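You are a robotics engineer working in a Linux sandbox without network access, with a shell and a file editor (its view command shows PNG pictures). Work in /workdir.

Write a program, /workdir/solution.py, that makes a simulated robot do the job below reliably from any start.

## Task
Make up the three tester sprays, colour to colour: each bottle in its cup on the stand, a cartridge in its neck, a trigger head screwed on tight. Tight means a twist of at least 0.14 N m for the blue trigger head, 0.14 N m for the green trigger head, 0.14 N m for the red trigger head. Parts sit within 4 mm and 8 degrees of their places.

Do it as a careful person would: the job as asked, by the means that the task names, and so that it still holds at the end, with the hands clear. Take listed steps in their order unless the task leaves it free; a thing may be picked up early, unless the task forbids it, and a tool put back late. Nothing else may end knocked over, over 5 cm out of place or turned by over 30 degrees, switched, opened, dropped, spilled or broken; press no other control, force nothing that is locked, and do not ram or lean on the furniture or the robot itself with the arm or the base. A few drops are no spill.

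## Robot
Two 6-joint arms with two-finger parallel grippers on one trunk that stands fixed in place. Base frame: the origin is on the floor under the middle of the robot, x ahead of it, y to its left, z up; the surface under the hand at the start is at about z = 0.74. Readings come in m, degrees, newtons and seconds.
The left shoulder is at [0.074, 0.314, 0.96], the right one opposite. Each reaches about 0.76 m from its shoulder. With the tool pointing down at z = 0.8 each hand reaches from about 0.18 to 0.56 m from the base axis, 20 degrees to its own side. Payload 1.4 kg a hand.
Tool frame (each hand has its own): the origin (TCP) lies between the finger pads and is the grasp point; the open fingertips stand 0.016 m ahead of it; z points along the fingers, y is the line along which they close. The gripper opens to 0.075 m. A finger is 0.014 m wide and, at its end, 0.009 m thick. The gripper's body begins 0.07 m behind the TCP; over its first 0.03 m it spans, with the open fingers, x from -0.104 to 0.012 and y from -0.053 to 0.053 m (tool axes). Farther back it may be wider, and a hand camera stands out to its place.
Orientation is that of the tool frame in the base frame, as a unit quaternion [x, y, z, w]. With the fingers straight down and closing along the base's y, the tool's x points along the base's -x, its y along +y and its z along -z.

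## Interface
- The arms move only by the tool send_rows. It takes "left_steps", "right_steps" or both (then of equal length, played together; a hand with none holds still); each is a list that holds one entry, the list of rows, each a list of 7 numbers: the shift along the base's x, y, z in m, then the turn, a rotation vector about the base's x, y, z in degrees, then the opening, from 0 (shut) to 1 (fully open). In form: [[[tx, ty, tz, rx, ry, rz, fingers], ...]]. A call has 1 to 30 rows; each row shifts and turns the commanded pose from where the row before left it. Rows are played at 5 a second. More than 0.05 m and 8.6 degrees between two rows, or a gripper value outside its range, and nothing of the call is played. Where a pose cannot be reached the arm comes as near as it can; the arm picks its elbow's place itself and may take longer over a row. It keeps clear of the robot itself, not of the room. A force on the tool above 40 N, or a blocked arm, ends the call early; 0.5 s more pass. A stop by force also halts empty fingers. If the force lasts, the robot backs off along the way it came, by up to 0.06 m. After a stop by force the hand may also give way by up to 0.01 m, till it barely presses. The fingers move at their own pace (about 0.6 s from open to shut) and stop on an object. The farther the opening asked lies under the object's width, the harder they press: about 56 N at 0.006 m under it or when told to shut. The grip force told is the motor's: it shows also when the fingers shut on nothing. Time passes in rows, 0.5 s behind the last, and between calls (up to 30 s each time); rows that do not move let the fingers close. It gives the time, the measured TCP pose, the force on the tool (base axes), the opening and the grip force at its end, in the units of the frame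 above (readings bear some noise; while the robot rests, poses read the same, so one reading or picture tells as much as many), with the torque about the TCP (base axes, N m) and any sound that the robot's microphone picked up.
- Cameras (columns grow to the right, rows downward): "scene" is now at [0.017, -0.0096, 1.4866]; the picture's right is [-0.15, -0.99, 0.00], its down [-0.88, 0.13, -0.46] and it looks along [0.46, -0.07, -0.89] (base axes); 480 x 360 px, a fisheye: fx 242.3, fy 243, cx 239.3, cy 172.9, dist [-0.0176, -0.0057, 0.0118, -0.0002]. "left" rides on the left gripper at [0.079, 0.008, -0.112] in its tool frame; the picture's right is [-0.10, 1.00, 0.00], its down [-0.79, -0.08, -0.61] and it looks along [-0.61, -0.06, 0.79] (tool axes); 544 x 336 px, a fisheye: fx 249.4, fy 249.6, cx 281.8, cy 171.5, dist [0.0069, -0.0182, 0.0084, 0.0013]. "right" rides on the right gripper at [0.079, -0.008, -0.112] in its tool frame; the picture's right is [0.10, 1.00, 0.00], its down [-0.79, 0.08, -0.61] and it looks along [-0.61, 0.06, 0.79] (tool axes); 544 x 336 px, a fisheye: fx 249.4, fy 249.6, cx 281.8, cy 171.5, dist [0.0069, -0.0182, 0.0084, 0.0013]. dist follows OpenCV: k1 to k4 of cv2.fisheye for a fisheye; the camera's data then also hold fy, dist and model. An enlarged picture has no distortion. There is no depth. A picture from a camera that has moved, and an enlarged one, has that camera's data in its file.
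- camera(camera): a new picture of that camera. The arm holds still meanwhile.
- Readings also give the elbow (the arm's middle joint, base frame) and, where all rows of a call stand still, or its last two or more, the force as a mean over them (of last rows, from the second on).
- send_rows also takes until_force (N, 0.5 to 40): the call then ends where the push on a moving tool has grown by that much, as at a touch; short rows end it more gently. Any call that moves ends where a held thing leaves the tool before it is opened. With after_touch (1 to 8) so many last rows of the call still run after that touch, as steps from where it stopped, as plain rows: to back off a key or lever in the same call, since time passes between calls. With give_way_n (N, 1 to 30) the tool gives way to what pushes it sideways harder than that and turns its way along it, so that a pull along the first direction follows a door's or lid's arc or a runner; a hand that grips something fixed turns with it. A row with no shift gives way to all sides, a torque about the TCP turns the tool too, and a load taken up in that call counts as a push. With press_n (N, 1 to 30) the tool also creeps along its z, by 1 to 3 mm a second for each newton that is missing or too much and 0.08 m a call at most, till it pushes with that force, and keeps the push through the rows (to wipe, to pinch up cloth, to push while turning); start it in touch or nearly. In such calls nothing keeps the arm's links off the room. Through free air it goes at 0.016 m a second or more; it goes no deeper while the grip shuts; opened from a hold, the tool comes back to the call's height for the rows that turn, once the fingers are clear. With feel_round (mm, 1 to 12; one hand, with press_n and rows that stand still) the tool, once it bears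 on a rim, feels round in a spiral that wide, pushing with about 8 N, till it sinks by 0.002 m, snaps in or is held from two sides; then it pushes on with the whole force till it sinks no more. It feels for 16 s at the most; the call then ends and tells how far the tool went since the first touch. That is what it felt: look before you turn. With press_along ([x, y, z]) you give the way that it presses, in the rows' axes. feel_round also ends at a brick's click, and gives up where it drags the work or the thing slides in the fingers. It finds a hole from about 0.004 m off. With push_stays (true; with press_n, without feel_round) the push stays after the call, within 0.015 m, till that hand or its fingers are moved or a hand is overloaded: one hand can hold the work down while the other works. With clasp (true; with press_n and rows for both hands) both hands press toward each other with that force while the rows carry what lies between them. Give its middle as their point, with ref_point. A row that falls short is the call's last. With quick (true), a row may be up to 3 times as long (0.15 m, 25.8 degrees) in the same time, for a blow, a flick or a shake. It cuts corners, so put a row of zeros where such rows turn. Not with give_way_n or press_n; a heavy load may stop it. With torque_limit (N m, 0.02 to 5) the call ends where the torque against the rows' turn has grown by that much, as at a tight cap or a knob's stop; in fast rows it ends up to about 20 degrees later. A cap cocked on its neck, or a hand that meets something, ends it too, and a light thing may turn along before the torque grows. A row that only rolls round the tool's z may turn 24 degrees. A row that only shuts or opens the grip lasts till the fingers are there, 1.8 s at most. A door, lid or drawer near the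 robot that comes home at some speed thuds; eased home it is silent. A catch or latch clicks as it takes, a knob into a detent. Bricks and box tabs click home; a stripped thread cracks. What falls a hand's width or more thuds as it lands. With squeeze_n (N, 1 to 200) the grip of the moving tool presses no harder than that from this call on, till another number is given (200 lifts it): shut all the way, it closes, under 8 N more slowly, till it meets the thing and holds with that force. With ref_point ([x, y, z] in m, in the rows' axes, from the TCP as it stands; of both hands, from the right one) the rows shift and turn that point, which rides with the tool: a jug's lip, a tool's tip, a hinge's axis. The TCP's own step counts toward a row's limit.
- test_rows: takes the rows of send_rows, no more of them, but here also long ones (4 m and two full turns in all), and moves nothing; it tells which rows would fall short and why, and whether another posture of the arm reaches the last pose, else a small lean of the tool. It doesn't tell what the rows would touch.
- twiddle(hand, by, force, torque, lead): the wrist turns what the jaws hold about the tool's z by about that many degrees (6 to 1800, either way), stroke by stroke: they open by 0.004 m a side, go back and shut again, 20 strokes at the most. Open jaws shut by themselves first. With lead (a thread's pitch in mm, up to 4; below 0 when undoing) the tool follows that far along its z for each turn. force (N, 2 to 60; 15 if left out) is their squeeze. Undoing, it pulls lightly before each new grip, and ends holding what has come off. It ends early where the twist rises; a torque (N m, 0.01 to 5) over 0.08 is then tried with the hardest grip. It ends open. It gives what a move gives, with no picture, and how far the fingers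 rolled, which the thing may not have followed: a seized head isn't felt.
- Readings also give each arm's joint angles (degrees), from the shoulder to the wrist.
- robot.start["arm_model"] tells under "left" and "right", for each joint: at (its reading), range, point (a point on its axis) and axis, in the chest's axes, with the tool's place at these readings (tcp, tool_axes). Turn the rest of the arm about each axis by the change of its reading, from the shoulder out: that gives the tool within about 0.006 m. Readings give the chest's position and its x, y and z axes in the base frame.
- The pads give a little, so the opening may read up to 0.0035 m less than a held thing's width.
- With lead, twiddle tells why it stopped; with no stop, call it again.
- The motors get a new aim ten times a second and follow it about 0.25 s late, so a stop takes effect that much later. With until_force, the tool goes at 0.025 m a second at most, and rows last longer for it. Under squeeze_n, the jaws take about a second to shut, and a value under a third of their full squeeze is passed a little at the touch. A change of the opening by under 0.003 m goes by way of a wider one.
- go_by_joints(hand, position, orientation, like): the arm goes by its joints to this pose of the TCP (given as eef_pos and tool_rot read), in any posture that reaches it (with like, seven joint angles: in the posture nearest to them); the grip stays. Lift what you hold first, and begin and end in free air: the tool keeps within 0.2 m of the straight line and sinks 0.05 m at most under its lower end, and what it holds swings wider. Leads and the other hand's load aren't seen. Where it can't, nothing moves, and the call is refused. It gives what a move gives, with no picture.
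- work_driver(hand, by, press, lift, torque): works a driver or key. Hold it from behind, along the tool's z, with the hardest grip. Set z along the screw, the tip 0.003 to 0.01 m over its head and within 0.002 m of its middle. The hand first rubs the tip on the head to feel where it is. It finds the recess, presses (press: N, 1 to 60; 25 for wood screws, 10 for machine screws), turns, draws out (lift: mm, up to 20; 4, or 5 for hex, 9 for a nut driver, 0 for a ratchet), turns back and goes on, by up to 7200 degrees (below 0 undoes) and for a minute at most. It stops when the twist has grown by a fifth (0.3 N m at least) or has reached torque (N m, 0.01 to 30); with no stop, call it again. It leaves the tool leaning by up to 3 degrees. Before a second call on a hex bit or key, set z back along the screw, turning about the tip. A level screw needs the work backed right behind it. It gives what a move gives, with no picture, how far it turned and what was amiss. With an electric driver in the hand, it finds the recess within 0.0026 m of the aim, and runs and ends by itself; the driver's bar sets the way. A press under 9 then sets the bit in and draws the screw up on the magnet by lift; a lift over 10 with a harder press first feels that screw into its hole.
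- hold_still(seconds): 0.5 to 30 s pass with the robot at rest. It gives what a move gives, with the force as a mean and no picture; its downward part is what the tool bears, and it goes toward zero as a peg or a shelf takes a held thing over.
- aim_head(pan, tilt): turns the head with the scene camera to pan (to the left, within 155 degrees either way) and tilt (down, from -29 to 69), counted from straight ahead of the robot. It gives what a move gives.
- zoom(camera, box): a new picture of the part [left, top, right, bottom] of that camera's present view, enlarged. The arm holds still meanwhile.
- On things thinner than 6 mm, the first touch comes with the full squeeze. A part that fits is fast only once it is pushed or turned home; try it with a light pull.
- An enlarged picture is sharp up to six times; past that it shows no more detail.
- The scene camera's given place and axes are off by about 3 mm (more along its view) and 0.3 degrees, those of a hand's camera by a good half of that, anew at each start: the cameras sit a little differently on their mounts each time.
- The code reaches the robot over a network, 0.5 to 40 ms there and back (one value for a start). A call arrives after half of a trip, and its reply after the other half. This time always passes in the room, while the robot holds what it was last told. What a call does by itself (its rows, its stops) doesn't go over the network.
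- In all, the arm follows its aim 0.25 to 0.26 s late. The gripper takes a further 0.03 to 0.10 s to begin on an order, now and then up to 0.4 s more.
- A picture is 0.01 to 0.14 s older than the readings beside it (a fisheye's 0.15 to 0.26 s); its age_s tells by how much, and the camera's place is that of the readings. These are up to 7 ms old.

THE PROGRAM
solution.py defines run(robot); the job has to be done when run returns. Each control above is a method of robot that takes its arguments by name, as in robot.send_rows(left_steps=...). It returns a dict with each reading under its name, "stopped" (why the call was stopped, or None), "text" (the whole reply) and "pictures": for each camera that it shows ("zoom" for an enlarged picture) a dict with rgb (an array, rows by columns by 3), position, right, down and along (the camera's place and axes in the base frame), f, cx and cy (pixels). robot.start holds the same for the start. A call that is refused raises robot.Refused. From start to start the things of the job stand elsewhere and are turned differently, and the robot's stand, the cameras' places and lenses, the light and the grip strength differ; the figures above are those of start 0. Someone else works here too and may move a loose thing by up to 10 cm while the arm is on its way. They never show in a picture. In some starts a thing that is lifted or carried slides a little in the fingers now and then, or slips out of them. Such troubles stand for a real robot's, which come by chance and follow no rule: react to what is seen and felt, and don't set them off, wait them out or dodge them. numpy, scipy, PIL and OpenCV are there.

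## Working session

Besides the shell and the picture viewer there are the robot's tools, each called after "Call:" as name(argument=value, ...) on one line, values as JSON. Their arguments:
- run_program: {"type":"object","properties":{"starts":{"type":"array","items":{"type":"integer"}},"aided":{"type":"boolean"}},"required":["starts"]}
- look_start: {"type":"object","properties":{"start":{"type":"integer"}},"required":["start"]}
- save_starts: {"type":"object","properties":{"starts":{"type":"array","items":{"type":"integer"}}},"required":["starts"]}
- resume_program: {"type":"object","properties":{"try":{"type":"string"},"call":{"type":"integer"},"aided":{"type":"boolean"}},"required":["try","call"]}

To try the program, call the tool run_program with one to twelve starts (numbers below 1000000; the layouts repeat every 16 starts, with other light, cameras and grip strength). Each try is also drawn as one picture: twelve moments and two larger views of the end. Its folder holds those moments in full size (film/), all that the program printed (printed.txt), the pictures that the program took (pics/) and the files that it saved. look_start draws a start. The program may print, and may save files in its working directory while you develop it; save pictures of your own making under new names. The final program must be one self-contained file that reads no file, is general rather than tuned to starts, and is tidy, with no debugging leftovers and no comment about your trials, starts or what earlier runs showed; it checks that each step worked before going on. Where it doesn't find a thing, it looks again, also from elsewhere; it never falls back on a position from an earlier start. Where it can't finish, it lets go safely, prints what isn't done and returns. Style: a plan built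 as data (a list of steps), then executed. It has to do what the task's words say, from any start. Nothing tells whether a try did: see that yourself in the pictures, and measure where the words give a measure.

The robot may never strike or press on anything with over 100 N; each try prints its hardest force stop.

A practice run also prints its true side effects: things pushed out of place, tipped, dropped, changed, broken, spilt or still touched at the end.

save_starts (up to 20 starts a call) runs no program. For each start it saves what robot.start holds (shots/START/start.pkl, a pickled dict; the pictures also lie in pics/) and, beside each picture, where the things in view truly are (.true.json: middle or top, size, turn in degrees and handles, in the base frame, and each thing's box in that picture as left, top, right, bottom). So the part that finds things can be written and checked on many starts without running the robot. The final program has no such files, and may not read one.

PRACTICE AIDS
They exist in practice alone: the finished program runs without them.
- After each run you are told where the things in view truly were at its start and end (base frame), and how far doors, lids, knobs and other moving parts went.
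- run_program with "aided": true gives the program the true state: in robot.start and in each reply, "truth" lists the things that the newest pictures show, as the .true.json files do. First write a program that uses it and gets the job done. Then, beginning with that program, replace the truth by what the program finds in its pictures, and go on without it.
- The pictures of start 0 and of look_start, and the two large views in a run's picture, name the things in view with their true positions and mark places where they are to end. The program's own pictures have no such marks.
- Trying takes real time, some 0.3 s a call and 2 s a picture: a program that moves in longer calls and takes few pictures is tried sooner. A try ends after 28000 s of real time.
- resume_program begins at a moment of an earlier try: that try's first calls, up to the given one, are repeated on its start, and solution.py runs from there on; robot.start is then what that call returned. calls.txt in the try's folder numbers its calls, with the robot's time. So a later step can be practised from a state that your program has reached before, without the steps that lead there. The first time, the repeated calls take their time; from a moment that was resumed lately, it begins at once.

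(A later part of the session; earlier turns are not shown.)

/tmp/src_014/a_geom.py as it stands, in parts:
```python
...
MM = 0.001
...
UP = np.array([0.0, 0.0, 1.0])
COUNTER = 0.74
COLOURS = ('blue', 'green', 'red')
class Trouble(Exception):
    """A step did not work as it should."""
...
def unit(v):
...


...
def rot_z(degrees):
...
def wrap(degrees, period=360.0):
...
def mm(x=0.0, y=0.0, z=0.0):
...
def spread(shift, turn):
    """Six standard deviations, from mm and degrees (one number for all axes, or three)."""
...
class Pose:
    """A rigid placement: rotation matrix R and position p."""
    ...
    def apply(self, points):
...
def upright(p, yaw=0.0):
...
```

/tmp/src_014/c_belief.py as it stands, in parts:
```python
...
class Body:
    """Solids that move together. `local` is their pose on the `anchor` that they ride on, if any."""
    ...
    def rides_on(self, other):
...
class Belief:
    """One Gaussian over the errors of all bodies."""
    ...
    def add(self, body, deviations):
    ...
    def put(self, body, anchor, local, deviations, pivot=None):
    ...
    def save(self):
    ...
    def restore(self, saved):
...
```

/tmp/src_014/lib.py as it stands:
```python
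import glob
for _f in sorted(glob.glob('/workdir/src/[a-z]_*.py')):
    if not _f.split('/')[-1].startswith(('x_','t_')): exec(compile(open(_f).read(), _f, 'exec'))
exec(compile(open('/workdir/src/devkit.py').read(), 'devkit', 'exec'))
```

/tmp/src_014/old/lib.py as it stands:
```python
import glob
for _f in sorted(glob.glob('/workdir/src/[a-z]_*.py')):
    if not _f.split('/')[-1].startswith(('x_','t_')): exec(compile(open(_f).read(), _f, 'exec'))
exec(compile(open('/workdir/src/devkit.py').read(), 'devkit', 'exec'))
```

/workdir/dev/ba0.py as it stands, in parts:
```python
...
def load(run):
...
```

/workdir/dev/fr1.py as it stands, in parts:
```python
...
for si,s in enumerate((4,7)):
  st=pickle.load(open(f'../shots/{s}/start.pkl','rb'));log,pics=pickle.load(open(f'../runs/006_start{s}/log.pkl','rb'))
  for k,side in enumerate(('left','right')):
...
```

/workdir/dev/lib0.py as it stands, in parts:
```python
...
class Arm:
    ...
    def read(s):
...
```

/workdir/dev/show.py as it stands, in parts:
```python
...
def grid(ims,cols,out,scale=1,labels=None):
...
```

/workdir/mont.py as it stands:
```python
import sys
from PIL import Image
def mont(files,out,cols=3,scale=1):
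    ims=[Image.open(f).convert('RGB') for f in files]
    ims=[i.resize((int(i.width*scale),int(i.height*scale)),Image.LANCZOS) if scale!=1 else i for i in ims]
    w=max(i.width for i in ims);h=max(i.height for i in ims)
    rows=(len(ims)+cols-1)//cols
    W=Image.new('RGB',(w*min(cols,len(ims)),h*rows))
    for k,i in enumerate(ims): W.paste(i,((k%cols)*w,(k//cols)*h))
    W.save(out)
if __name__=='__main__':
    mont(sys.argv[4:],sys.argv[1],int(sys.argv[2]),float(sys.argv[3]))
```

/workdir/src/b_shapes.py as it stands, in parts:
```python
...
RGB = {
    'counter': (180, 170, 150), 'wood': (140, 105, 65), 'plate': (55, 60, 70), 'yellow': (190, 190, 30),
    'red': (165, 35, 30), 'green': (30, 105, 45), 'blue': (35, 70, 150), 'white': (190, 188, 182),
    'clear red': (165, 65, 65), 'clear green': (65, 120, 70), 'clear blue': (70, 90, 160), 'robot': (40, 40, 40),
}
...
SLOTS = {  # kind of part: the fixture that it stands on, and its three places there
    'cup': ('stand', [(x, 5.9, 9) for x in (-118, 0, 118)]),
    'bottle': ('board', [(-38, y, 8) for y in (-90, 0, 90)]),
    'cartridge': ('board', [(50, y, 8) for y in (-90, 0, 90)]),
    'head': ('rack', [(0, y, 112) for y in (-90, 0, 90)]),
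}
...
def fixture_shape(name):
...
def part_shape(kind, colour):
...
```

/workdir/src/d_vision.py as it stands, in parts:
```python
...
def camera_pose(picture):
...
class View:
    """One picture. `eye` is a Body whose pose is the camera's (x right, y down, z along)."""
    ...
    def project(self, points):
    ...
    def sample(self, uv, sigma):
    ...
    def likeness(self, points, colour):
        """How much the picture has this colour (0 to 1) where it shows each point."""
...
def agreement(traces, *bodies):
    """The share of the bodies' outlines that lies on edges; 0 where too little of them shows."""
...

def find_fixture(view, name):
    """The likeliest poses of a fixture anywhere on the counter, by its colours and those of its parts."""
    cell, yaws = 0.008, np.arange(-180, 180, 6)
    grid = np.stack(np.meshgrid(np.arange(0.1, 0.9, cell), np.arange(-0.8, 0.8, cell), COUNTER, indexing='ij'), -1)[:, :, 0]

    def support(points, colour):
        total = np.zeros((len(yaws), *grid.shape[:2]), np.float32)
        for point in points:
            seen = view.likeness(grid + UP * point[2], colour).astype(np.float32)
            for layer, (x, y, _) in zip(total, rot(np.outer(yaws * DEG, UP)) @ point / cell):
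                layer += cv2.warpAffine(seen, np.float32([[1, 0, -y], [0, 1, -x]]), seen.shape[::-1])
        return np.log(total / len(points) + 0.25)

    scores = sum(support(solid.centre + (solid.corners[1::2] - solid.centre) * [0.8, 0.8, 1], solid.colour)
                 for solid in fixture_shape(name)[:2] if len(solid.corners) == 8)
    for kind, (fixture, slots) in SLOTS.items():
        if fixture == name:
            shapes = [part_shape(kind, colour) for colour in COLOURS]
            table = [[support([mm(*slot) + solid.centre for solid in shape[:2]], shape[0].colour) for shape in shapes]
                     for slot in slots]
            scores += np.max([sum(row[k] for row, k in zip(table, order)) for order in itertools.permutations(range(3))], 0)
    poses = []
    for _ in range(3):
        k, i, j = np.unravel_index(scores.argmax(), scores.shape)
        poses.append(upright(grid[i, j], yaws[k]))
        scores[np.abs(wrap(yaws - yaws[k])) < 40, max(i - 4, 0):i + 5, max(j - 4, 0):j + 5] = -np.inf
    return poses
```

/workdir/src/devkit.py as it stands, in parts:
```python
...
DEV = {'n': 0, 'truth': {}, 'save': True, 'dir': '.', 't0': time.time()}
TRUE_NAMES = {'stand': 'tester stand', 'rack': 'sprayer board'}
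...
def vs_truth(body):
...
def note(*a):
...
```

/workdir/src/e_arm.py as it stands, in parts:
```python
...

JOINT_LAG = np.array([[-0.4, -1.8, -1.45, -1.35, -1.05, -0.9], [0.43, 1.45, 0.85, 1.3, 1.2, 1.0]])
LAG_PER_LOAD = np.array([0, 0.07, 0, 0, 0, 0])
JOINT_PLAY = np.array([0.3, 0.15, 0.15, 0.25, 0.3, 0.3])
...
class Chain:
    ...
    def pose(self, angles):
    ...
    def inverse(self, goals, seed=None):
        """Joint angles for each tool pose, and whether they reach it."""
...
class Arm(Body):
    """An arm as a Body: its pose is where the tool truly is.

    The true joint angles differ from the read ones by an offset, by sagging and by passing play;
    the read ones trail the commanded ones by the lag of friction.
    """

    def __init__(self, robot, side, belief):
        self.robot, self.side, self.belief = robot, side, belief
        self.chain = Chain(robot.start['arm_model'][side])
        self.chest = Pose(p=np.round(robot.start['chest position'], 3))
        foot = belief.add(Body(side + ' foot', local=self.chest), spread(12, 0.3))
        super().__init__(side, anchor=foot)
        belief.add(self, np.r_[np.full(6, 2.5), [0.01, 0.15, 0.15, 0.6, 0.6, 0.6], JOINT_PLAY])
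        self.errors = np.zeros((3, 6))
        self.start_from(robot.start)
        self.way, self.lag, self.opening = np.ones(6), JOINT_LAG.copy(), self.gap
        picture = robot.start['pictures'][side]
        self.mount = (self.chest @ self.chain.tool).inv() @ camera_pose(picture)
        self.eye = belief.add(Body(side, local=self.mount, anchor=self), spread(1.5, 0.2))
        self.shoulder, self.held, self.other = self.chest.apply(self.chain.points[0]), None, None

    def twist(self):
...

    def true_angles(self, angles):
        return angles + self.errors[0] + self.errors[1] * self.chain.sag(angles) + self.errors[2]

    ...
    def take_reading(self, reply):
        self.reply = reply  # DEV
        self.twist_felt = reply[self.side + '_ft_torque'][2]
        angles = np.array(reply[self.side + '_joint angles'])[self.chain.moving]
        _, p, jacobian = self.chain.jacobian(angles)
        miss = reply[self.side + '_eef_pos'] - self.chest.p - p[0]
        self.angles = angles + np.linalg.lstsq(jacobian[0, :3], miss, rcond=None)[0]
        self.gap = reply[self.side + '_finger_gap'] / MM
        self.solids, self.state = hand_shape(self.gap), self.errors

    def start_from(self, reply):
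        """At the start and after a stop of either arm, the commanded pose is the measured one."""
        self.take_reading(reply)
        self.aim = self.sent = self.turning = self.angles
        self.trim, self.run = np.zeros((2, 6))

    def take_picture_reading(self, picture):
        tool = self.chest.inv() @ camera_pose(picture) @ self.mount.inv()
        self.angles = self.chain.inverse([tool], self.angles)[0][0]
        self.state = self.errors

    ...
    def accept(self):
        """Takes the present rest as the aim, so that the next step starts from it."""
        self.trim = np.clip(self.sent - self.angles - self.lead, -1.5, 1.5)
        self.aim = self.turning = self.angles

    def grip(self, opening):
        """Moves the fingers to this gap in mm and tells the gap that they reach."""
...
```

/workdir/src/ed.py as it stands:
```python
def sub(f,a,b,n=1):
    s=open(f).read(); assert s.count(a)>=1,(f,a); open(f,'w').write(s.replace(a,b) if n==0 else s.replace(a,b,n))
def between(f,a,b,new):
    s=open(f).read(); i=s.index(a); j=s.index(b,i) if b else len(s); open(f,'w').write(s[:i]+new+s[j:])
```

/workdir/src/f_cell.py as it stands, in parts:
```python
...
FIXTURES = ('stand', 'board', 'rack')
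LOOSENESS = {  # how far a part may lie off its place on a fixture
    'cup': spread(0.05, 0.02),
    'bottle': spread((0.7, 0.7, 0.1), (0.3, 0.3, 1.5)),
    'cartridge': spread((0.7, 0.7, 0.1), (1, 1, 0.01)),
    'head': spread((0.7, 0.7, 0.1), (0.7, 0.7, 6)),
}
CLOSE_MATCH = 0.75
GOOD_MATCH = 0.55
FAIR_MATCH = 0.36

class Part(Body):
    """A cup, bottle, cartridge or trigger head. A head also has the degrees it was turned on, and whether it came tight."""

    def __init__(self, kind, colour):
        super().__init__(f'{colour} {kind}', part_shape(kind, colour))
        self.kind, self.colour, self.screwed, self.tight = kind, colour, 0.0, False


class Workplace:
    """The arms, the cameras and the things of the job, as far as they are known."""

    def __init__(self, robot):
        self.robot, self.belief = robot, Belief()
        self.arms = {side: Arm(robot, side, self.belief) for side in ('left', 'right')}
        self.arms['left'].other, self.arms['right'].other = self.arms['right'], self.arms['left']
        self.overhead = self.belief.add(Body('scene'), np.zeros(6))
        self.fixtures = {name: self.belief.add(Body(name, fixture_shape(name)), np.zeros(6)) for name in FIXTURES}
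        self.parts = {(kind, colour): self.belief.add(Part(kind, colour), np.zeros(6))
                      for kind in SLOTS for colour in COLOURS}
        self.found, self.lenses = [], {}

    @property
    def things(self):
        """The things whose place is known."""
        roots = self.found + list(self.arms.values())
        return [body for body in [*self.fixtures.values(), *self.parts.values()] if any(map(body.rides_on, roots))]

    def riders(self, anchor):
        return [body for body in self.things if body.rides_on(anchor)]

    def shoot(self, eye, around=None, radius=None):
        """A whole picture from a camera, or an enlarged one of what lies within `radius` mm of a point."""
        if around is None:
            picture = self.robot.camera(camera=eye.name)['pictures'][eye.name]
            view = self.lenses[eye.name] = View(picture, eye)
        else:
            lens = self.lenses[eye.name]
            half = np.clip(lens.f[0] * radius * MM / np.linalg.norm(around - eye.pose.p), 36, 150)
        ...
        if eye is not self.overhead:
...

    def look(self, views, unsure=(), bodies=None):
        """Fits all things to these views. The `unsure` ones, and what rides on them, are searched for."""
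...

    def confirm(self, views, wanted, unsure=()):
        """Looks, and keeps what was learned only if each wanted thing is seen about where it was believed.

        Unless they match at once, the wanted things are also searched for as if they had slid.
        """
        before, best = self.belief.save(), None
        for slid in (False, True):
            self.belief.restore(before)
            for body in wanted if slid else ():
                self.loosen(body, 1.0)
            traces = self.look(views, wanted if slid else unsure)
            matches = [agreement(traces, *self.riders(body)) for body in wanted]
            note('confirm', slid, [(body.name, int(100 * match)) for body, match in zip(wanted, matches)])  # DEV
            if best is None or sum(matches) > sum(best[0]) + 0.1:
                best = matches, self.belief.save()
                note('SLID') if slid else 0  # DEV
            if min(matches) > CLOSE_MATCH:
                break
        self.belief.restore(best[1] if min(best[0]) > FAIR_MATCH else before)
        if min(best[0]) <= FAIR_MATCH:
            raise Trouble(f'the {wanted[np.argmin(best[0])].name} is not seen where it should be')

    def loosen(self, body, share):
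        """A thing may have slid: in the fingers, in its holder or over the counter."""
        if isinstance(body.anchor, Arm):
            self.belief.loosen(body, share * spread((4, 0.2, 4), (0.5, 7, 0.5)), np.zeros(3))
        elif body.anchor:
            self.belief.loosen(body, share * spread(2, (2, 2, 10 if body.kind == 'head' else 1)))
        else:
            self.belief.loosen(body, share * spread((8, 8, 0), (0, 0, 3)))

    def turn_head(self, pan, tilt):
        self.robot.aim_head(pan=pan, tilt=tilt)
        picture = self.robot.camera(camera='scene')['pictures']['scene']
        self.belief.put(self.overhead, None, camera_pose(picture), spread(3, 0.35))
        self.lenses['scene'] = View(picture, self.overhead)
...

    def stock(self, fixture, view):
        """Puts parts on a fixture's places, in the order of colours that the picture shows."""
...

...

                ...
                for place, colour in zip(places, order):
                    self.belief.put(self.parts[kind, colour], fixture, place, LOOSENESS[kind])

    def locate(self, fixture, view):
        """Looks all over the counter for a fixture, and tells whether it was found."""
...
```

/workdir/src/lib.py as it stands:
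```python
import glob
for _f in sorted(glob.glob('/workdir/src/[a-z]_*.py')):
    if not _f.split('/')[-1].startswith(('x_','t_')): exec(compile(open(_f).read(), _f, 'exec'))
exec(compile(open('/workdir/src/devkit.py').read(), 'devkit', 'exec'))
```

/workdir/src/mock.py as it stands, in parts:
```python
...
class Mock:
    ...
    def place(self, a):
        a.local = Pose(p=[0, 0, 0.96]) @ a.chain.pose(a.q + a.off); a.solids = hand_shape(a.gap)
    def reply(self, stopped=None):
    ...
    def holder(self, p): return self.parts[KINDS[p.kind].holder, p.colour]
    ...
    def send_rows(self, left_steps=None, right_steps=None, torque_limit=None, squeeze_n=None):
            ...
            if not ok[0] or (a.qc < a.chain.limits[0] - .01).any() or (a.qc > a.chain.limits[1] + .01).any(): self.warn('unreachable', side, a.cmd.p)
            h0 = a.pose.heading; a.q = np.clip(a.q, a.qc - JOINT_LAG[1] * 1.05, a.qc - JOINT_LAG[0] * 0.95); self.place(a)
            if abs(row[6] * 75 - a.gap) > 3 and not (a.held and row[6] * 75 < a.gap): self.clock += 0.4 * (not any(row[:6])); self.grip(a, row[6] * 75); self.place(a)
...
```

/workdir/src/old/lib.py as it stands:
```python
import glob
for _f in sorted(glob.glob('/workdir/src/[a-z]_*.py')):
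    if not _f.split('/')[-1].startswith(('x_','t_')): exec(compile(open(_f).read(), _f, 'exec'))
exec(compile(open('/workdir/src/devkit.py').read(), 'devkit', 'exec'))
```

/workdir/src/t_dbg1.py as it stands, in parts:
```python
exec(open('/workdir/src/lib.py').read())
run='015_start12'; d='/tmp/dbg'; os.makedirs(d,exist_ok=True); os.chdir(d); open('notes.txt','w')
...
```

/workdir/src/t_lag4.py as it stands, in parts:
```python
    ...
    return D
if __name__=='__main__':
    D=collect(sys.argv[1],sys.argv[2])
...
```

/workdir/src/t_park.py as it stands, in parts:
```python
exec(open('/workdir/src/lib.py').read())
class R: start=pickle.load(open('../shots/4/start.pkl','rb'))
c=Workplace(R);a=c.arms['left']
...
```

```bash
cd /workdir; grep -v creep runs/015_start15/notes.txt | awk '/STEP.*red cartridge/{f=1} /STEP/&&!/red cartridge/{f=0} f' | cut -c1-200; grep -h "^ *slid" runs/015_*/notes.txt | awk '{gsub(/[\[\]]/," "); if ($2*$2+$4*$4>9 || $6*$6>9) print}' | cut -c1-160 | head -30; head -20 runs/015_start10/notes.txt | cut -c1-200; ls runs/015_start10
```

```text
    STEP 3 transfer red cartridge clock 135.4 108.3 call 94
    grip red cartridge [ 18.63  35.   -10.   -40.  ]
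    look 33 left [rbot:62] 293s
    confirm False [('board', 96), ('red cartridge', 88)]
    part moved by [-2.4   2.48  0.84  0.03 -0.45 -0.01] [ 6.2 -0.8  0.4] dyaw -0 lean 0.1/0
    look 34 left [] 297s
    confirm False [('red cartridge', 86)]
    part moved by [ 4.38 -0.11 -0.3   0.01  0.58  0.07] [ 6.2 -0.7  0.4] dyaw -0 lean 0.1/0
    at grip [ 0.17 -0.02  0.26  0.09 -0.27 -0.29]
    gap 23.2 [ 0.07 -0.24  0.06 -0.1  -0.23 -0.45] 55.6 [ 6.2 -0.7  0.4] dyaw -0 lean 0.1/0
    look 35 left+rightZ [bcup:42 rcar:72] 313s
    confirm False [('stand', 78), ('red cartridge', 72)]
    look 36 left+rightZ [bcup:42 rcar:70] 316s
    confirm True [('stand', 79), ('red cartridge', 70)]
    slid [ 0.14  1.2  -0.05 -0.86 -0.49  0.47] gap 23.2 [ 4.   3.1 -7.6] dyaw -0 lean 2.5/1
    look 37 left+rightZ [rac:26 bcup:46 rcar:40 bhea:26 ghea:63 rhea:62] 331s
    confirm False [('stand', 75), ('red cartridge', 40)]
    look 38 left+rightZ [rac:23 bcup:46 rbot:67 rcar:70 bhea:29 ghea:66 rhea:58] 333s
    confirm True [('stand', 75), ('red cartridge', 70)]
    SLID
    slid [-1.53 -0.31  3.55  0.21 -0.18 -0.09] gap 23.2 [ 7.8  0.1 -9.1] dyaw -0 lean 0.6/1
    miss [ 4.47 -2.21 -0.54] lean 0.6 sd [0.51 0.52 0.43]
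    look 39 left+rightZ [rac:19 bcup:44 rcar:58 bhea:33] 342s
    confirm False [('stand', 75), ('red cartridge', 58)]
    look 40 left+rightZ [rac:20 bcup:44 rbot:66 rcar:64 bhea:36 ghea:67] 344s
    confirm True [('stand', 73), ('red cartridge', 64)]
    slid [ 0.21 -0.03 -0.3   0.03 -0.22  0.  ] gap 23.2 [ 8.4  0.7 -8.1] dyaw 0 lean 0.4/1
    miss [0.99 0.51 0.48] lean 0.4 sd [0.46 0.48 0.42]
    look 41 left+rightZ [rac:16 bcup:40 rcar:59 bhea:24 ghea:69] 358s
    confirm False [('stand', 74), ('red cartridge', 59)]
    look 42 left+rightZ [bcup:40 rcar:68] 359s
    confirm True [('stand', 77), ('red cartridge', 68)]
    SLID
    slid [ 3.15  0.33 -3.82 -0.28  2.73  0.08] gap 23.2 [ 7.2 -1.2 -0.6] dyaw 0 lean 1.0/1
    miss [-2.45 -1.69  7.93] lean 1.0 sd [0.48 0.5  0.41]
    look 43 left+rightZ [bcup:40 rcar:70] 372s
    confirm False [('stand', 79), ('red cartridge', 70)]
    look 44 left+rightZ [bcup:40 rcar:71] 374s
    confirm True [('stand', 78), ('red cartridge', 71)]
    slid [-0.18  0.11  0.07 -0.1  -0.45  0.05] gap 23.2 [ 7.  -0.8 -0.1] dyaw 0 lean 0.7/2
    miss [-0.12 -0.84  2.46] lean 0.7 sd [0.39 0.41 0.33]
    sink 28.5 [-0.79  0.05 -2.46  0.19  0.19 -0.08] [6.9, -7.7, 0.8] [ 6.5 -0.7 -1. ] dyaw -0 lean 0.5/2
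    sink -1.5 [-1.47  0.14  0.41  0.08  0.07 -0.16] [1.0, -0.3, 2.5] [ 5.9  0.3 -4.2] dyaw -0 lean 0.6/2
    look 45 left+rightZ [gcup:61] 387s
    confirm False [('red cartridge', 100)]
    seen [ 0.41 -0.17 94.11] lean 0.7 yaw -45.7 [ 6.2 -0.9  0.5] dyaw -0 lean 0.9/0
    DONE True
    slid  -2.34 -0.04  1.89 -0.14 -1.74 -0.23  gap 25.6   0.6  6.4 -1.5  dyaw -2 lean 1.9/1
    slid  -3.85  0.8   2.53 -0.84 -2.32 -0.57  gap 25.4  -2.9  4.1  0.5  dyaw -9 lean 3.1/1
    slid   3.62 -1.44 -7.55  0.42  3.34 -0.46  gap 25.4  0.8 2.2 5.5  dyaw -7 lean 2.8/5
    slid   2.96 -0.12 -1.88  0.05  1.75 -0.04  gap 25.4  -4.   2.1  3.9  dyaw -7 lean 1.5/2
    slid  -1.53 -0.31  3.55  0.21 -0.18 -0.09  gap 23.2   7.8  0.1 -9.1  dyaw -0 lean 0.6/1
    slid   3.15  0.33 -3.82 -0.28  2.73  0.08  gap 23.2   7.2 -1.2 -0.6  dyaw 0 lean 1.0/1
    slid   2.68  0.04 -2.06  0.    1.55 -0.07  gap 33.6  -3.3  1.3  0.8  dyaw -1 lean 1.5/0
    slid   3.66 -1.54 -2.06  0.4   1.13 -0.62  gap 25.1  -3.9 -3.7 -1.2  dyaw -10 lean 1.3/0
    slid  -3.84  0.63  0.15 -0.48 -2.59 -0.4   gap 25.0  -5.  -0.3  1.2  dyaw -9 lean 2.2/1
    look 1 sceneZ+scene [bcup:45] 20s
    look 2 sceneZ+scene [sta:8 bcup:30 gcup:21 rcup:13] 24s
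    look 3 sceneZ+scene [sta:18 bcup:48 gcup:54] 31s
    stand [461.79  31.61 740.  ] -98.58228831202152 [-1.2  4.6  0.4] dyaw -1 lean 0.0/0
    look 4 sceneZ+scene [boa:6 bbot:1 gbot:7 rbot:31 bcar:21 gcar:23] 39s
    look 5 sceneZ+scene [boa:13 bbot:5 gbot:26 rbot:31 bcar:43 gcar:23] 44s
    look 6 sceneZ+scene [boa:9 bbot:1 gbot:22 rbot:22 bcar:30 gcar:33] 47s
    TROUBLE the board is not to be seen
calls.txt
cell.pkl
film
film.png
log.pkl
look001.jpg
look002.jpg
look003.jpg
look004.jpg
look005.jpg
look006.jpg
notes.txt
pics
printed.txt
solution.py
```

```bash
cd /workdir; ls runs/015_start10/pics | head -20; python3 mont.py /tmp/m.png 2 1.6 runs/015_start10/pics/$(ls runs/015_start10/pics | grep scene.png | sed -n 1p) runs/015_start10/pics/$(ls runs/015_start10/pics | grep scene.png | sed -n 2p)
```

```text
000_left.json
000_left.png
000_right.json
000_right.png
000_scene.json
000_scene.png
005_scene.json
005_scene.png
006_zoom.json
006_zoom.png
007_zoom.json
007_zoom.png
008_zoom.json
008_zoom.png
009_zoom.json
009_zoom.png
011_zoom.json
011_zoom.png
012_zoom.json
012_zoom.png
```

View /tmp/m.png

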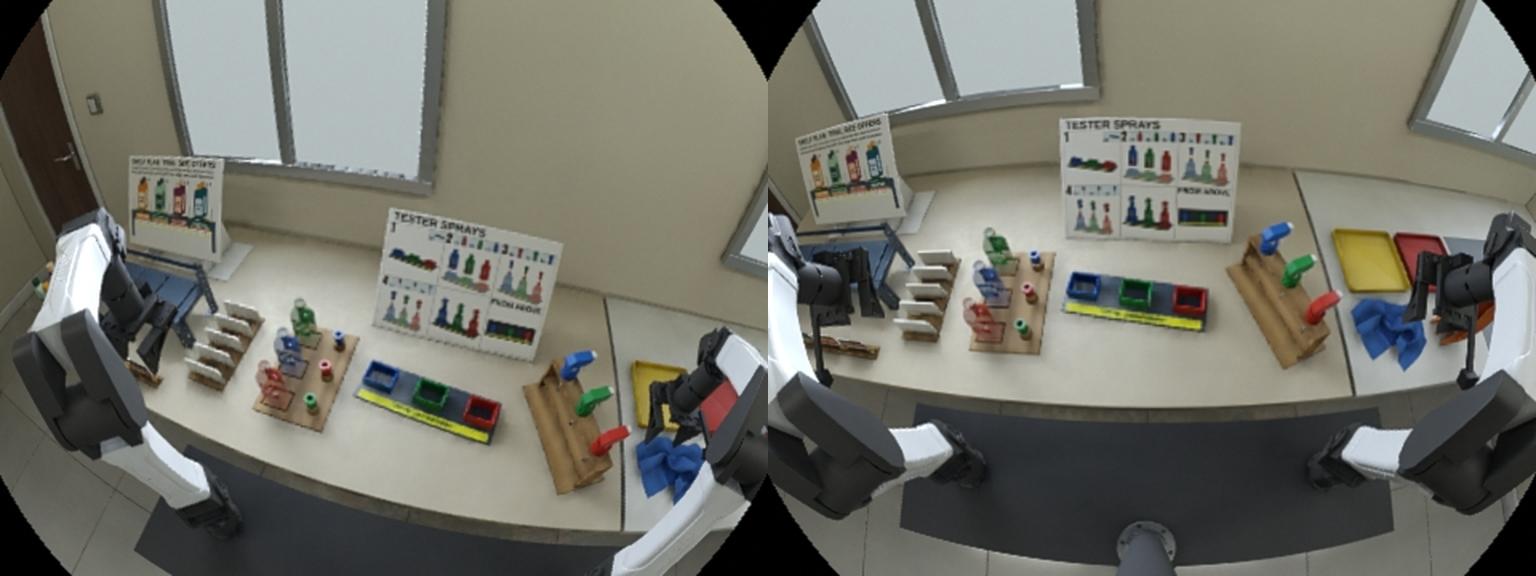

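Call:
save_starts(starts=[100,101,102,103,104,105,106,107,108,109,110,111,112,113,114,115,116,117,118,119])

```text
shots/100: start.pkl, pics/000_scene.true.json, pics/000_right.true.json, pics/000_left.true.json
shots/101: start.pkl, pics/000_scene.true.json, pics/000_right.true.json, pics/000_left.true.json
shots/102: start.pkl, pics/000_scene.true.json, pics/000_right.true.json, pics/000_left.true.json
shots/103: start.pkl, pics/000_scene.true.json, pics/000_right.true.json, pics/000_left.true.json
shots/104: start.pkl, pics/000_scene.true.json, pics/000_right.true.json, pics/000_left.true.json
shots/105: start.pkl, pics/000_scene.true.json, pics/000_right.true.json, pics/000_left.true.json
shots/106: start.pkl, pics/000_scene.true.json, pics/000_right.true.json, pics/000_left.true.json
shots/107: start.pkl, pics/000_scene.true.json, pics/000_right.true.json, pics/000_left.true.json
shots/108: start.pkl, pics/000_scene.true.json, pics/000_right.true.json, pics/000_left.true.json
shots/109: start.pkl, pics/000_scene.true.json, pics/000_right.true.json, pics/000_left.true.json
shots/110: start.pkl, pics/000_scene.true.json, pics/000_right.true.json, pics/000_left.true.json
shots/111: start.pkl, pics/000_scene.true.json, pics/000_right.true.json, pics/000_left.true.json
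shots/112: start.pkl, pics/000_scene.true.json, pics/000_right.true.json, pics/000_left.true.json
shots/113: start.pkl, pics/000_scene.true.json, pics/000_right.true.json, pics/000_left.true.json
shots/114: start.pkl, pics/000_scene.true.json, pics/000_right.true.json, pics/000_left.true.json
shots/115: start.pkl, pics/000_scene.true.json, pics/000_right.true.json, pics/000_left.true.json
shots/116: start.pkl, pics/000_scene.true.json, pics/000_right.true.json, pics/000_left.true.json
shots/117: start.pkl, pics/000_scene.true.json, pics/000_right.true.json, pics/000_left.true.json
shots/118: start.pkl, pics/000_scene.true.json, pics/000_right.true.json, pics/000_left.true.json
shots/119: start.pkl, pics/000_scene.true.json, pics/000_right.true.json, pics/000_left.true.json
```

Call:
save_starts(starts=[120,121,122,123,124,125,126,127,128,129,130,131,132,133,134,135,136,137,138,139])

```text
shots/120: start.pkl, pics/000_scene.true.json, pics/000_right.true.json, pics/000_left.true.json
shots/121: start.pkl, pics/000_scene.true.json, pics/000_right.true.json, pics/000_left.true.json
shots/122: start.pkl, pics/000_scene.true.json, pics/000_right.true.json, pics/000_left.true.json
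shots/123: start.pkl, pics/000_scene.true.json, pics/000_right.true.json, pics/000_left.true.json
shots/124: start.pkl, pics/000_scene.true.json, pics/000_right.true.json, pics/000_left.true.json
shots/125: start.pkl, pics/000_scene.true.json, pics/000_right.true.json, pics/000_left.true.json
shots/126: start.pkl, pics/000_scene.true.json, pics/000_right.true.json, pics/000_left.true.json
shots/127: start.pkl, pics/000_scene.true.json, pics/000_right.true.json, pics/000_left.true.json
shots/128: start.pkl, pics/000_scene.true.json, pics/000_right.true.json, pics/000_left.true.json
shots/129: start.pkl, pics/000_scene.true.json, pics/000_right.true.json, pics/000_left.true.json
shots/130: start.pkl, pics/000_scene.true.json, pics/000_right.true.json, pics/000_left.true.json
shots/131: start.pkl, pics/000_scene.true.json, pics/000_right.true.json, pics/000_left.true.json
shots/132: start.pkl, pics/000_scene.true.json, pics/000_right.true.json, pics/000_left.true.json
shots/133: start.pkl, pics/000_scene.true.json, pics/000_right.true.json, pics/000_left.true.json
shots/134: start.pkl, pics/000_scene.true.json, pics/000_right.true.json, pics/000_left.true.json
shots/135: start.pkl, pics/000_scene.true.json, pics/000_right.true.json, pics/000_left.true.json
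shots/136: start.pkl, pics/000_scene.true.json, pics/000_right.true.json, pics/000_left.true.json
shots/137: start.pkl, pics/000_scene.true.json, pics/000_right.true.json, pics/000_left.true.json
start 138: the simulator could not run this start; take another
shots/139: start.pkl, pics/000_scene.true.json, pics/000_right.true.json, pics/000_left.true.json
```

```bash
cd /workdir; python3 mont.py /tmp/m.png 4 0.85 $(for i in $(seq 100 115); do echo shots/$i/pics/000_scene.png; done)
```

```text
(no output)
```

View /tmp/m.png

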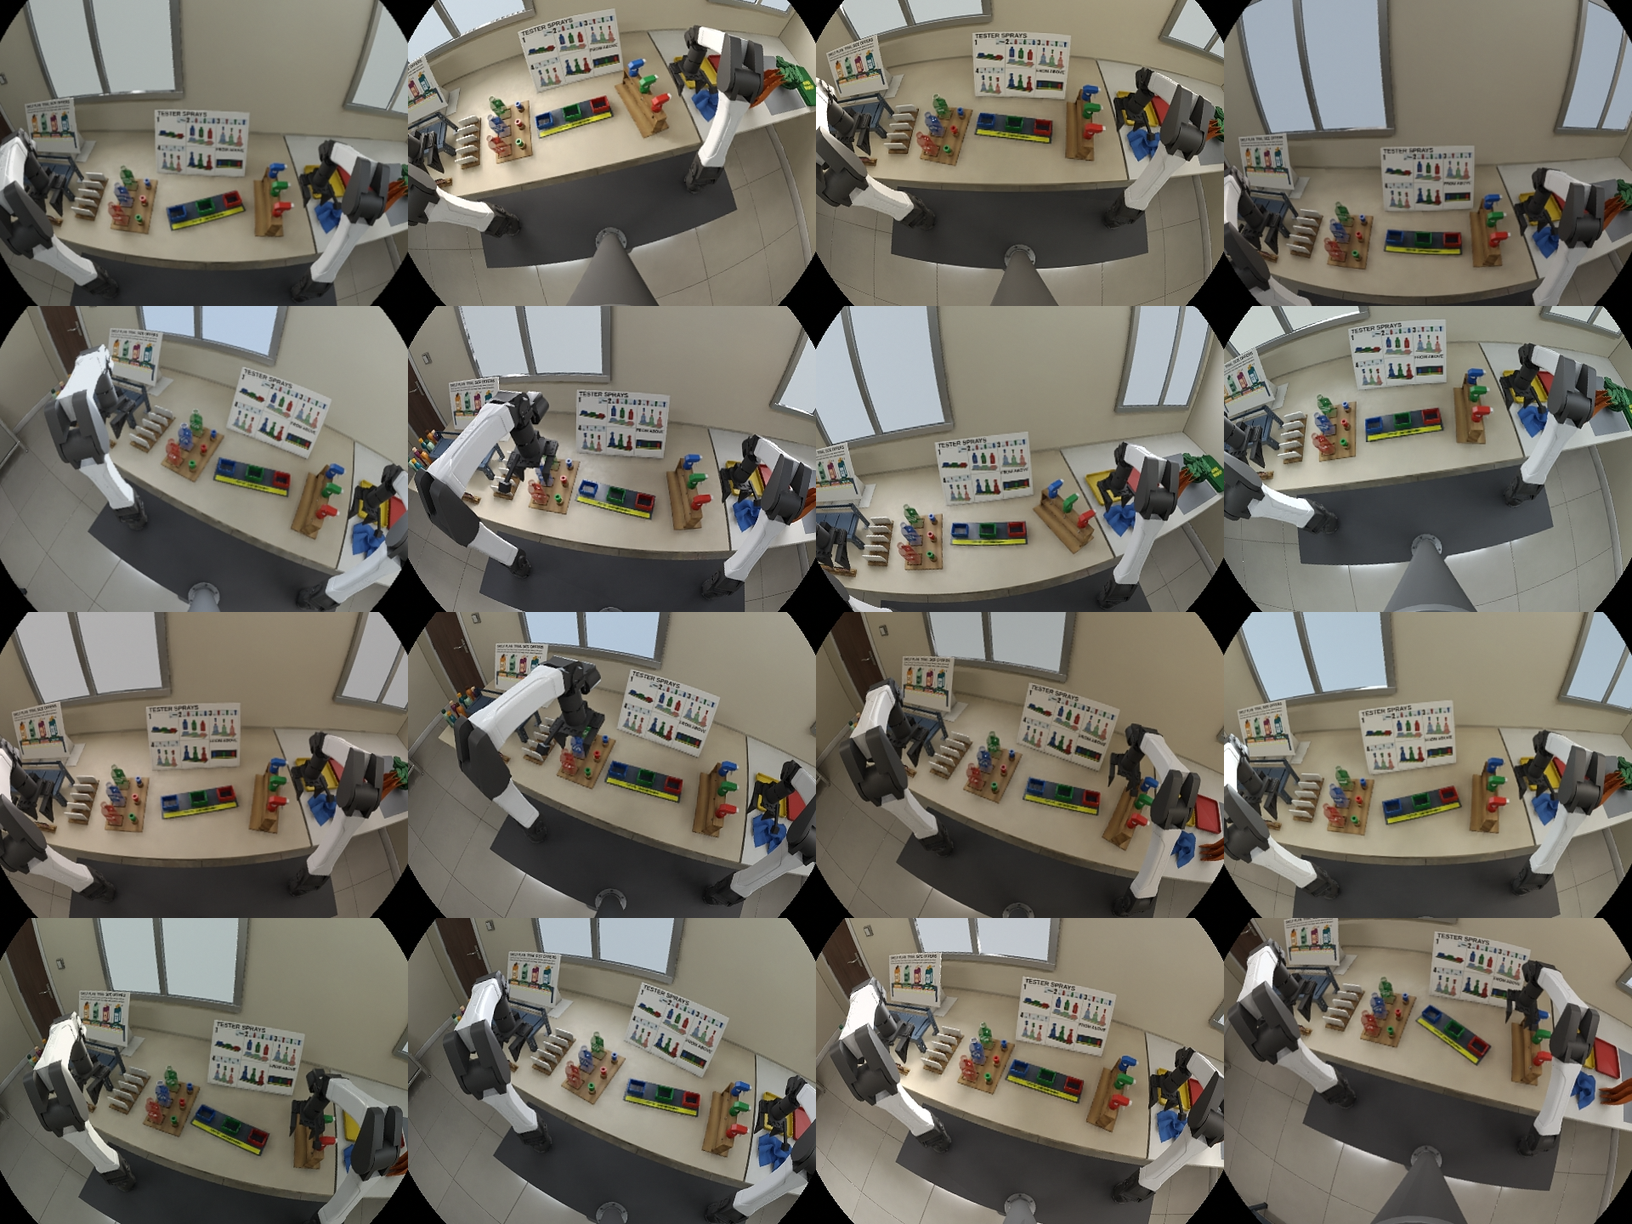

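```bash
cd /workdir/src; cat > t_find.py <<'E'
exec(open('/workdir/src/lib.py').read())
import json
DEV['save']=False
def cases():
    for s in sorted(map(int,os.listdir('../shots'))):
        if not os.path.exists(f'../shots/{s}/start.pkl'): continue
        st=pickle.load(open(f'../shots/{s}/start.pkl','rb'))
        T={t['name']:t for f in glob.glob(f'../shots/{s}/pics/*.true.json') for t in json.load(open(f))['things']}
        yield s,st['pictures']['scene'],T
    for r in sorted(glob.glob('../runs/01[4-9]_*/log.pkl')):
        st,log=pickle.load(open(r,'rb')); rep=[x for n,kw,x in log if n=='camera'][0]; t=rep.get('truth')
        if t: yield r.split('/')[2],rep['pictures']['scene'],{x['name']:x for x in (t['things'] if isinstance(t,dict) else t)}
def truth(T):
    out={k:upright([*T[n]['centre'][:2],COUNTER],T[n]['yaw']) for k,n in TRUE_NAMES.items() if n in T}
    if 'red cartridge' in T: out['board']=upright(np.r_[T['red cartridge']['centre'][:2],COUNTER]+[0,0.05,0],-90)
    return out
if __name__=='__main__':
  t0=time.time(); n=0
  for s,p,T in cases():
    v=View(p,Body('scene',local=camera_pose(p))); out=[]; n+=1
    for k,P in truth(T).items():
        G=find_fixture(v,k); ok=[np.linalg.norm(g.p-P.p)<0.02 and abs(wrap(g.yaw-P.yaw))<10 for g in G]
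        if not ok[0]: out.append('%s rank %s %s'%(k,ok.index(True) if any(ok) else None,'(%d %d %d)'%(*((G[0].p-P.p)[:2]/MM),wrap(G[0].yaw-P.yaw))))
    if out: print(s,*out)
  print(n,time.time()-t0)
E
OMP_NUM_THREADS=1 python3 t_find.py
```

```text
0 rack rank None (-24 610 175)
1 rack rank 1 (-7 7 -176)
2 rack rank 1 (-5 4 -176)
6 board rank None (16 5 -12)
10 board rank None (32 -642 42)
14 rack rank 1 (-7 4 177)
100 board rank 1 (-40 -315 108)
101 board rank None (-47 -274 96)
102 board rank None (16 5 -12)
105 board rank None (-63 -266 84)
106 board rank 2 (-55 -698 54)
109 rack rank 1 (-8 9 -177)
112 rack rank None (-32 618 -5)
118 board rank None (24 13 -12)
119 rack rank 1 (0 3 -180)
121 rack rank 1 (2 5 -175)
126 rack rank 1 (-7 -3 177)
128 rack rank None (-80 442 -113)
130 rack rank 1 (-13 4 178)
131 rack rank 1 (-2 -1 175)
134 board rank None (24 -2 -12)
139 rack rank 1 (-5 3 -177)
015_start10 board rank None (-47 -690 54)
015_start12 rack rank 1 (-12 9 178)
015_start15 rack rank None (23 1 -1)
015_start6 board rank None (16 5 -12)
65 145.67215037345886
```

```bash
cd /workdir/src; cp -r /workdir/src /tmp/src_016; cat > /tmp/e1.py <<'E'
import sys; sys.path.insert(0,'/workdir/src')
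from ed import *
between('d_vision.py','def find_fixture',None,'''class Plan:
    """The counter as a map, on which a picture tells how well a thing would fit at each place and yaw."""
    CELL, YAWS = 0.006, np.arange(-180, 180, 5)

    def __init__(self, view):
        self.view = view
        x, y = np.meshgrid(np.arange(0.15, 0.8, self.CELL), np.arange(-0.66, 0.66, self.CELL), indexing='ij')
        self.grid = np.stack([x, y, np.full_like(x, COUNTER)], -1)

    def gather(self, layer, point, yaw):
        """What the layer holds under a point of the thing, for each place of the thing."""
        x, y, _ = rot_z(yaw) @ point / self.CELL
        return cv2.warpAffine(np.float32(layer), np.float32([[1, 0, -y], [0, 1, -x]]), layer.shape[::-1])

    def colour_score(self, points, colour):
        layers = [self.view.likeness(self.grid + UP * point[2], colour) for point in points]
        return np.log(np.array([np.mean([self.gather(*pair, yaw) for pair in zip(layers, points)], 0)
                                for yaw in self.YAWS]) + 0.25)

    def rim_score(self, plate):
        """How clearly the four upper edges of a flat box show against the counter."""
        top, scores = plate.corners.max(0), []
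        colours = self.view.sample(self.view.project(self.grid + UP * top[2]), 1.0)
        slope = np.stack(np.gradient(colours @ unit(np.subtract(RGB['counter'], RGB[plate.colour]))), -1)
        for yaw, side in itertools.product(self.YAWS, range(4)):
            edge = np.maximum(3 * slope @ rot_z(yaw + 90 * side)[:2, 0] - 2 * np.linalg.norm(slope, axis=-1), 0)
            points = [top * (rot_z(90 * side) @ [1, share, 0]) for share in np.linspace(-0.85, 0.85, 8)]
            scores.append(np.mean([self.gather(edge / (edge + 8), point, yaw) for point in points], 0))
        return np.log(np.reshape(scores, (len(self.YAWS), 4, *edge.shape)) + 0.25).sum(1)

    def best_poses(self, scores, count):
        for _ in range(count):
            k, i, j = np.unravel_index(scores.argmax(), scores.shape)
            DEV.setdefault('scores', []).append(scores.max())  # DEV
            yield upright(self.grid[i, j], self.YAWS[k])
            scores[np.abs(wrap(self.YAWS - self.YAWS[k])) < 40, max(i - 6, 0):i + 7, max(j - 6, 0):j + 7] = -np.inf


def find_fixture(view, name):
    """The likeliest poses of a fixture anywhere on the counter, by its rim, its colours and those of its parts."""
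    plan, solids = Plan(view), fixture_shape(name)
    scores = plan.rim_score(solids[0])
    for solid in solids[:2]:
        if len(solid.corners) == 8:
            scores += plan.colour_score(solid.centre + (solid.corners[1::2] - solid.centre) * [0.8, 0.8, 1], solid.colour)
    for kind, (fixture, slots) in SLOTS.items():
        if fixture == name:
            shapes = [part_shape(kind, colour)[:2] for colour in COLOURS]
            table = [[plan.colour_score([mm(*slot) + solid.centre for solid in shape], shape[0].colour) for shape in shapes]
                     for slot in slots]
            scores += 0.5 * np.max([sum(row[k] for row, k in zip(table, order)) for order in itertools.permutations(range(3))], 0)
    return list(plan.best_poses(scores, 4))
''')
sub('t_find.py',"if not ok[0]: out.append('%s rank %s %s'%(k,ok.index(True) if any(ok) else None,","sc=DEV.pop('scores'); sym=[np.linalg.norm(g.p-P.p)<0.02 and abs(wrap(g.yaw-P.yaw,180))<10 for g in G]; M.setdefault(k,[]).append(sc[0]-[x for x,o in zip(sc+[0],sym+[0]) if not o][0] if sym[0] else -1)\n        if not ok[0]: out.append('%s rank %s %s'%(k,ok.index(True) if any(ok) else None,")
sub('t_find.py',"n=0\n","n=0; M={}\n")
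sub('t_find.py',"  print(n,","  for k in M: print(k,np.sort(M[k])[[0,1,2,3,5,10,30]])\n  print(n,")
E
python3 /tmp/e1.py; OMP_NUM_THREADS=1 python3 t_find.py
```

```text
0 rack rank None (-10 634 175)
2 rack rank 1 (-5 2 -180)
3 rack rank 1 (-4 0 -180)
6 rack rank 1 (-3 4 -177) board rank None (4 3 -10)
8 rack rank 1 (4 10 -178)
9 rack rank 1 (8 8 179)
14 rack rank 1 (-5 0 -180)
102 board rank None (4 -8 -10)
112 rack rank None (-10 634 175)
118 board rank None (10 3 -10)
122 rack rank None (11 -12 -167)
126 rack rank 1 (-11 0 -180)
128 rack rank None (-22 604 -180)
134 board rank None (4 -8 -10)
136 rack rank 1 (-1 -1 -178)
015_start6 board rank None (4 3 -10)
stand [2.7  2.74 2.77 2.81 2.81 2.89 3.12]
rack [-1.   -1.   -1.   -1.    0.77  1.4   1.72]
board [-1.   -1.   -1.   -1.    0.89  1.7   2.63]
65 446.92115330696106
```

```bash
cd /workdir/src; cat > /tmp/e2.py <<'E'
import sys; sys.path.insert(0,'/workdir/src')
from ed import *
# finder
sub('d_vision.py','class Plan:','class CounterMap:')
sub('d_vision.py','''    plan, solids = Plan(view), fixture_shape(name)
    scores = plan.rim_score''','''    chart, solids = CounterMap(view), fixture_shape(name)
    scores = chart.rim_score''')
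sub('d_vision.py','plan.colour_score','chart.colour_score',0)
sub('d_vision.py','return list(plan.best_poses(scores, 4))','return chart.best_poses(scores)')
between('d_vision.py','    def best_poses','def find_fixture','''    def best_poses(self, scores):
        """The best pose and its close rivals."""
        poses, enough = [], scores.max() - 1.5
        while len(poses) < 4 and scores.max() > enough:
            k, i, j = np.unravel_index(scores.argmax(), scores.shape)
            poses.append(upright(self.grid[i, j], self.YAWS[k]))
            scores[np.abs(wrap(self.YAWS - self.YAWS[k])) < 40, max(i - 6, 0):i + 7, max(j - 6, 0):j + 7] = -np.inf
        return poses


''')
# backlash
sub('e_arm.py','''JOINT_LAG = np.array([[-0.4, -1.8, -1.45, -1.35, -1.05, -0.9], [0.43, 1.45, 0.85, 1.3, 1.2, 1.0]])
''','''BACKLASH = np.array([0.15, 0.07, 0.0, 0.18, 0.17, 0.24])
JOINT_LAG = np.array([[-0.55, -1.87, -1.45, -1.53, -1.22, -1.14], [0.58, 1.52, 0.85, 1.48, 1.37, 1.24]])
''')
sub('e_arm.py','''    The true joint angles differ from the read ones by an offset, by sagging and by passing play;
    the read ones trail the commanded ones by the lag of friction.''','''    `angles` are the read ones less the gears' backlash. They trail the commanded ones by the lag of
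    friction, and differ from the true ones by an offset, by sagging and by passing play.''')
sub('e_arm.py','''        self.errors = np.zeros((3, 6))
        self.start_from(robot.start)
        self.way, self.lag, self.opening = np.ones(6), JOINT_LAG.copy(), self.gap
''','''        self.errors, self.way, self.lag = np.zeros((3, 6)), np.ones(6), JOINT_LAG.copy()
        self.start_from(robot.start)
        self.opening = self.gap
''')
sub('e_arm.py','''        self.twist_felt = reply[self.side + '_ft_torque'][2]
''','''        self.twist_felt = reply[self.side + '_ft_torque'][2]  # DEV
''')
sub('e_arm.py','rcond=None)[0]\n','rcond=None)[0] - BACKLASH * self.way\n')
sub('e_arm.py','''        self.aim = self.sent = self.turning = self.angles
''','''        self.aim = self.turning = self.angles
        self.sent = self.angles + BACKLASH * self.way
''')
sub('e_arm.py','self.chain.inverse([tool], self.angles)[0][0]\n','self.chain.inverse([tool], self.angles)[0][0] - BACKLASH * self.way\n')
sub('e_arm.py','''    def true_angles(''','''    def loosen(self, degrees):
        """The joints may have shifted in their play by so much."""
        self.belief.cov[self.slots[12:], self.slots[12:]] += degrees ** 2

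    def true_angles(''')
sub('mock.py','a.q = np.clip(a.q, a.qc - JOINT_LAG[1] * 1.05, a.qc - JOINT_LAG[0] * 0.95)','a.q = np.clip(a.q, a.qc - (JOINT_LAG[1] - BACKLASH) * 1.05, a.qc - (JOINT_LAG[0] + BACKLASH) * 0.95)')
sub('mock.py','''        a.local = Pose(p=[0, 0, 0.96]) @ a.chain.pose(a.q + a.off)''','''        a.link = np.clip(getattr(a, 'link', a.q), a.q - 1.3 * BACKLASH, a.q + 1.3 * BACKLASH)
        a.local = Pose(p=[0, 0, 0.96]) @ a.chain.pose(a.link + a.off)''')
# workplace
between('f_cell.py','class Part(Body)','    def shoot','''class Part(Body):
    """A cup, bottle, cartridge or trigger head. `home` is the fixture and the place where it first stood.

    A head also has the degrees that it was turned on, and how many strokes in a row ended at the tight twist.
    """

    def __init__(self, kind, colour):
        super().__init__(f'{colour} {kind}', part_shape(kind, colour))
        self.kind, self.colour, self.home, self.screwed, self.stops = kind, colour, None, 0.0, 0


class Workplace:
    """The arms, the cameras and the things of the job. A thing whose place is unknown has no anchor."""

    def __init__(self, robot):
        self.robot, self.belief, self.lenses = robot, Belief(), {}
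        left, right = (Arm(robot, side, self.belief) for side in ('left', 'right'))
        self.arms, left.other, right.other = {'left': left, 'right': right}, right, left
        self.overhead, self.counter = (self.belief.add(Body(name), np.zeros(6)) for name in ('scene', 'counter'))
        self.fixtures = {name: self.belief.add(Body(name, fixture_shape(name)), np.zeros(6)) for name in FIXTURES}
        self.parts = {(kind, colour): self.belief.add(Part(kind, colour), np.zeros(6))
                      for kind in SLOTS for colour in COLOURS}

    @property
    def things(self):
        """The things whose place is known."""
        roots = [self.counter, *self.arms.values()]
        return [body for body in [*self.fixtures.values(), *self.parts.values()] if any(map(body.rides_on, roots))]

    def riders(self, anchor):
        return [body for body in self.things if body.rides_on(anchor)]

''')
between('f_cell.py','    def confirm','    def turn_head','''    def confirm(self, views, wanted, unsure=()):
        """Looks, and keeps what was learned only if each wanted thing is seen about where it was believed.

        Unless all matches at once, it allows the joints more play, and then the wanted things a slide.
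        """
        before, best = self.belief.save(), (-np.inf,)
        for play, slide in ((0.0, 0.0), (0.7, 0.0), (0.7, 1.0)):
            self.belief.restore(before)
            for arm in self.arms.values():
                arm.loosen(play)
            for body in wanted:
                self.loosen(body, slide)
            traces = self.look(views, wanted if slide else unsure)
            matches = [agreement(traces, *self.riders(body)) for body in wanted]
            overall = [agreement([trace], *self.things) for trace in traces] or [0.0]
            note('confirm', play, slide, [(body.name, int(100 * match)) for body, match in zip(wanted, matches)], np.array(overall))  # DEV
            if np.mean(matches) + np.mean(overall) > best[0] + 0.06:
                best = np.mean(matches) + np.mean(overall), matches, self.belief.save()
                note('SLID' if slide else 'PLAY') if play else 0  # DEV
            if min(matches + overall) > CLOSE_MATCH:
                break
        self.belief.restore(best[2] if min(best[1]) > FAIR_MATCH else before)
        if min(best[1]) <= FAIR_MATCH:
            raise Trouble(f'the {wanted[np.argmin(best[1])].name} is not seen where it should be')

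    def loosen(self, body, share):
        """A thing may have slid: in the fingers, over the counter or in its holder."""
        if isinstance(body.anchor, Arm):
            self.belief.loosen(body, share * spread((4, 0.2, 4), (0.5, 7, 0.5)), np.zeros(3))
        elif body.anchor is self.counter:
            self.belief.loosen(body, share * spread((8, 8, 0), (0, 0, 3)))
        elif body.anchor:
            self.belief.loosen(body, share * spread(2, (2, 2, 10 if body.kind == 'head' else 1)))

''')
sub('f_cell.py','''                    self.belief.put(self.parts[kind, colour], fixture, place, LOOSENESS[kind])
''','''                    self.belief.put(self.parts[kind, colour], fixture, place, LOOSENESS[kind])
                    self.parts[kind, colour].home = fixture, place
''')
between('f_cell.py','    def locate',None,'''    def match_at(self, thing, view):
        """Takes an enlarged picture of where a thing is believed, and tells how well it and its load match there."""
        corners = np.concatenate([body.pose.apply(solid.corners) for body in self.riders(thing) for solid in body.solids])
        middle = (corners.min(0) + corners.max(0)) / 2
        close = self.shoot(view.eye, middle, np.linalg.norm(corners - middle, axis=1).max() / MM + 25)
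        traces = self.look([close, view], [thing], self.riders(thing))
        load = [body for body in self.riders(thing) if body is not thing]
        return (2 * agreement(traces, thing) + agreement(traces, *load or [thing])) / 3

    def settle(self, thing, view, places):
        """Tries a thing at each (anchor, pose, deviations) and leaves it at the best; tells whether that matches."""
        before, best = self.belief.save(), (GOOD_MATCH, None)
        for place in places:
            self.belief.restore(before)
            self.belief.put(thing, *place)
            if thing.name in FIXTURES and before[1][self.belief.bodies.index(thing)][0] is None:
                self.stock(thing, view)
            match = self.match_at(thing, view)
            note('try', thing.name, thing.pose.p / MM, 'yaw %.0f' % thing.pose.yaw, 'match %.2f' % match, vs_truth(thing))  # DEV
            if match > best[0]:
                best = match, self.belief.save()
        self.belief.restore(best[1] or before)
        return best[1] is not None
''')
E
python3 /tmp/e2.py; grep -n "tight\|found" g_job.py f_cell.py
```

```text
g_job.py:318:    """Turns the gripped head clockwise by that many degrees, or till it is tight; slowly where it may come tight."""
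g_job.py:323:    head.tight = arm.follow(poses, free=False, torque_limit=TIGHT_TWIST)
g_job.py:327:    note('turned %.0f of %.0f, all %.0f' % (turned, length, head.screwed), head.tight, arm.pose.minus(arm.aimed)[:3] / MM, arm.reply[arm.side + '_force'], arm.twist_felt)  # DEV
g_job.py:352:def is_tight(cell, head):
g_job.py:353:    return is_seated(cell, head) and head.tight and head.screwed > THREAD_TURN - 40
g_job.py:356:def tighten(cell, head):
g_job.py:372:        if is_tight(cell, head):
f_cell.py:18:    A head also has the degrees that it was turned on, and how many strokes in a row ended at the tight twist.
```

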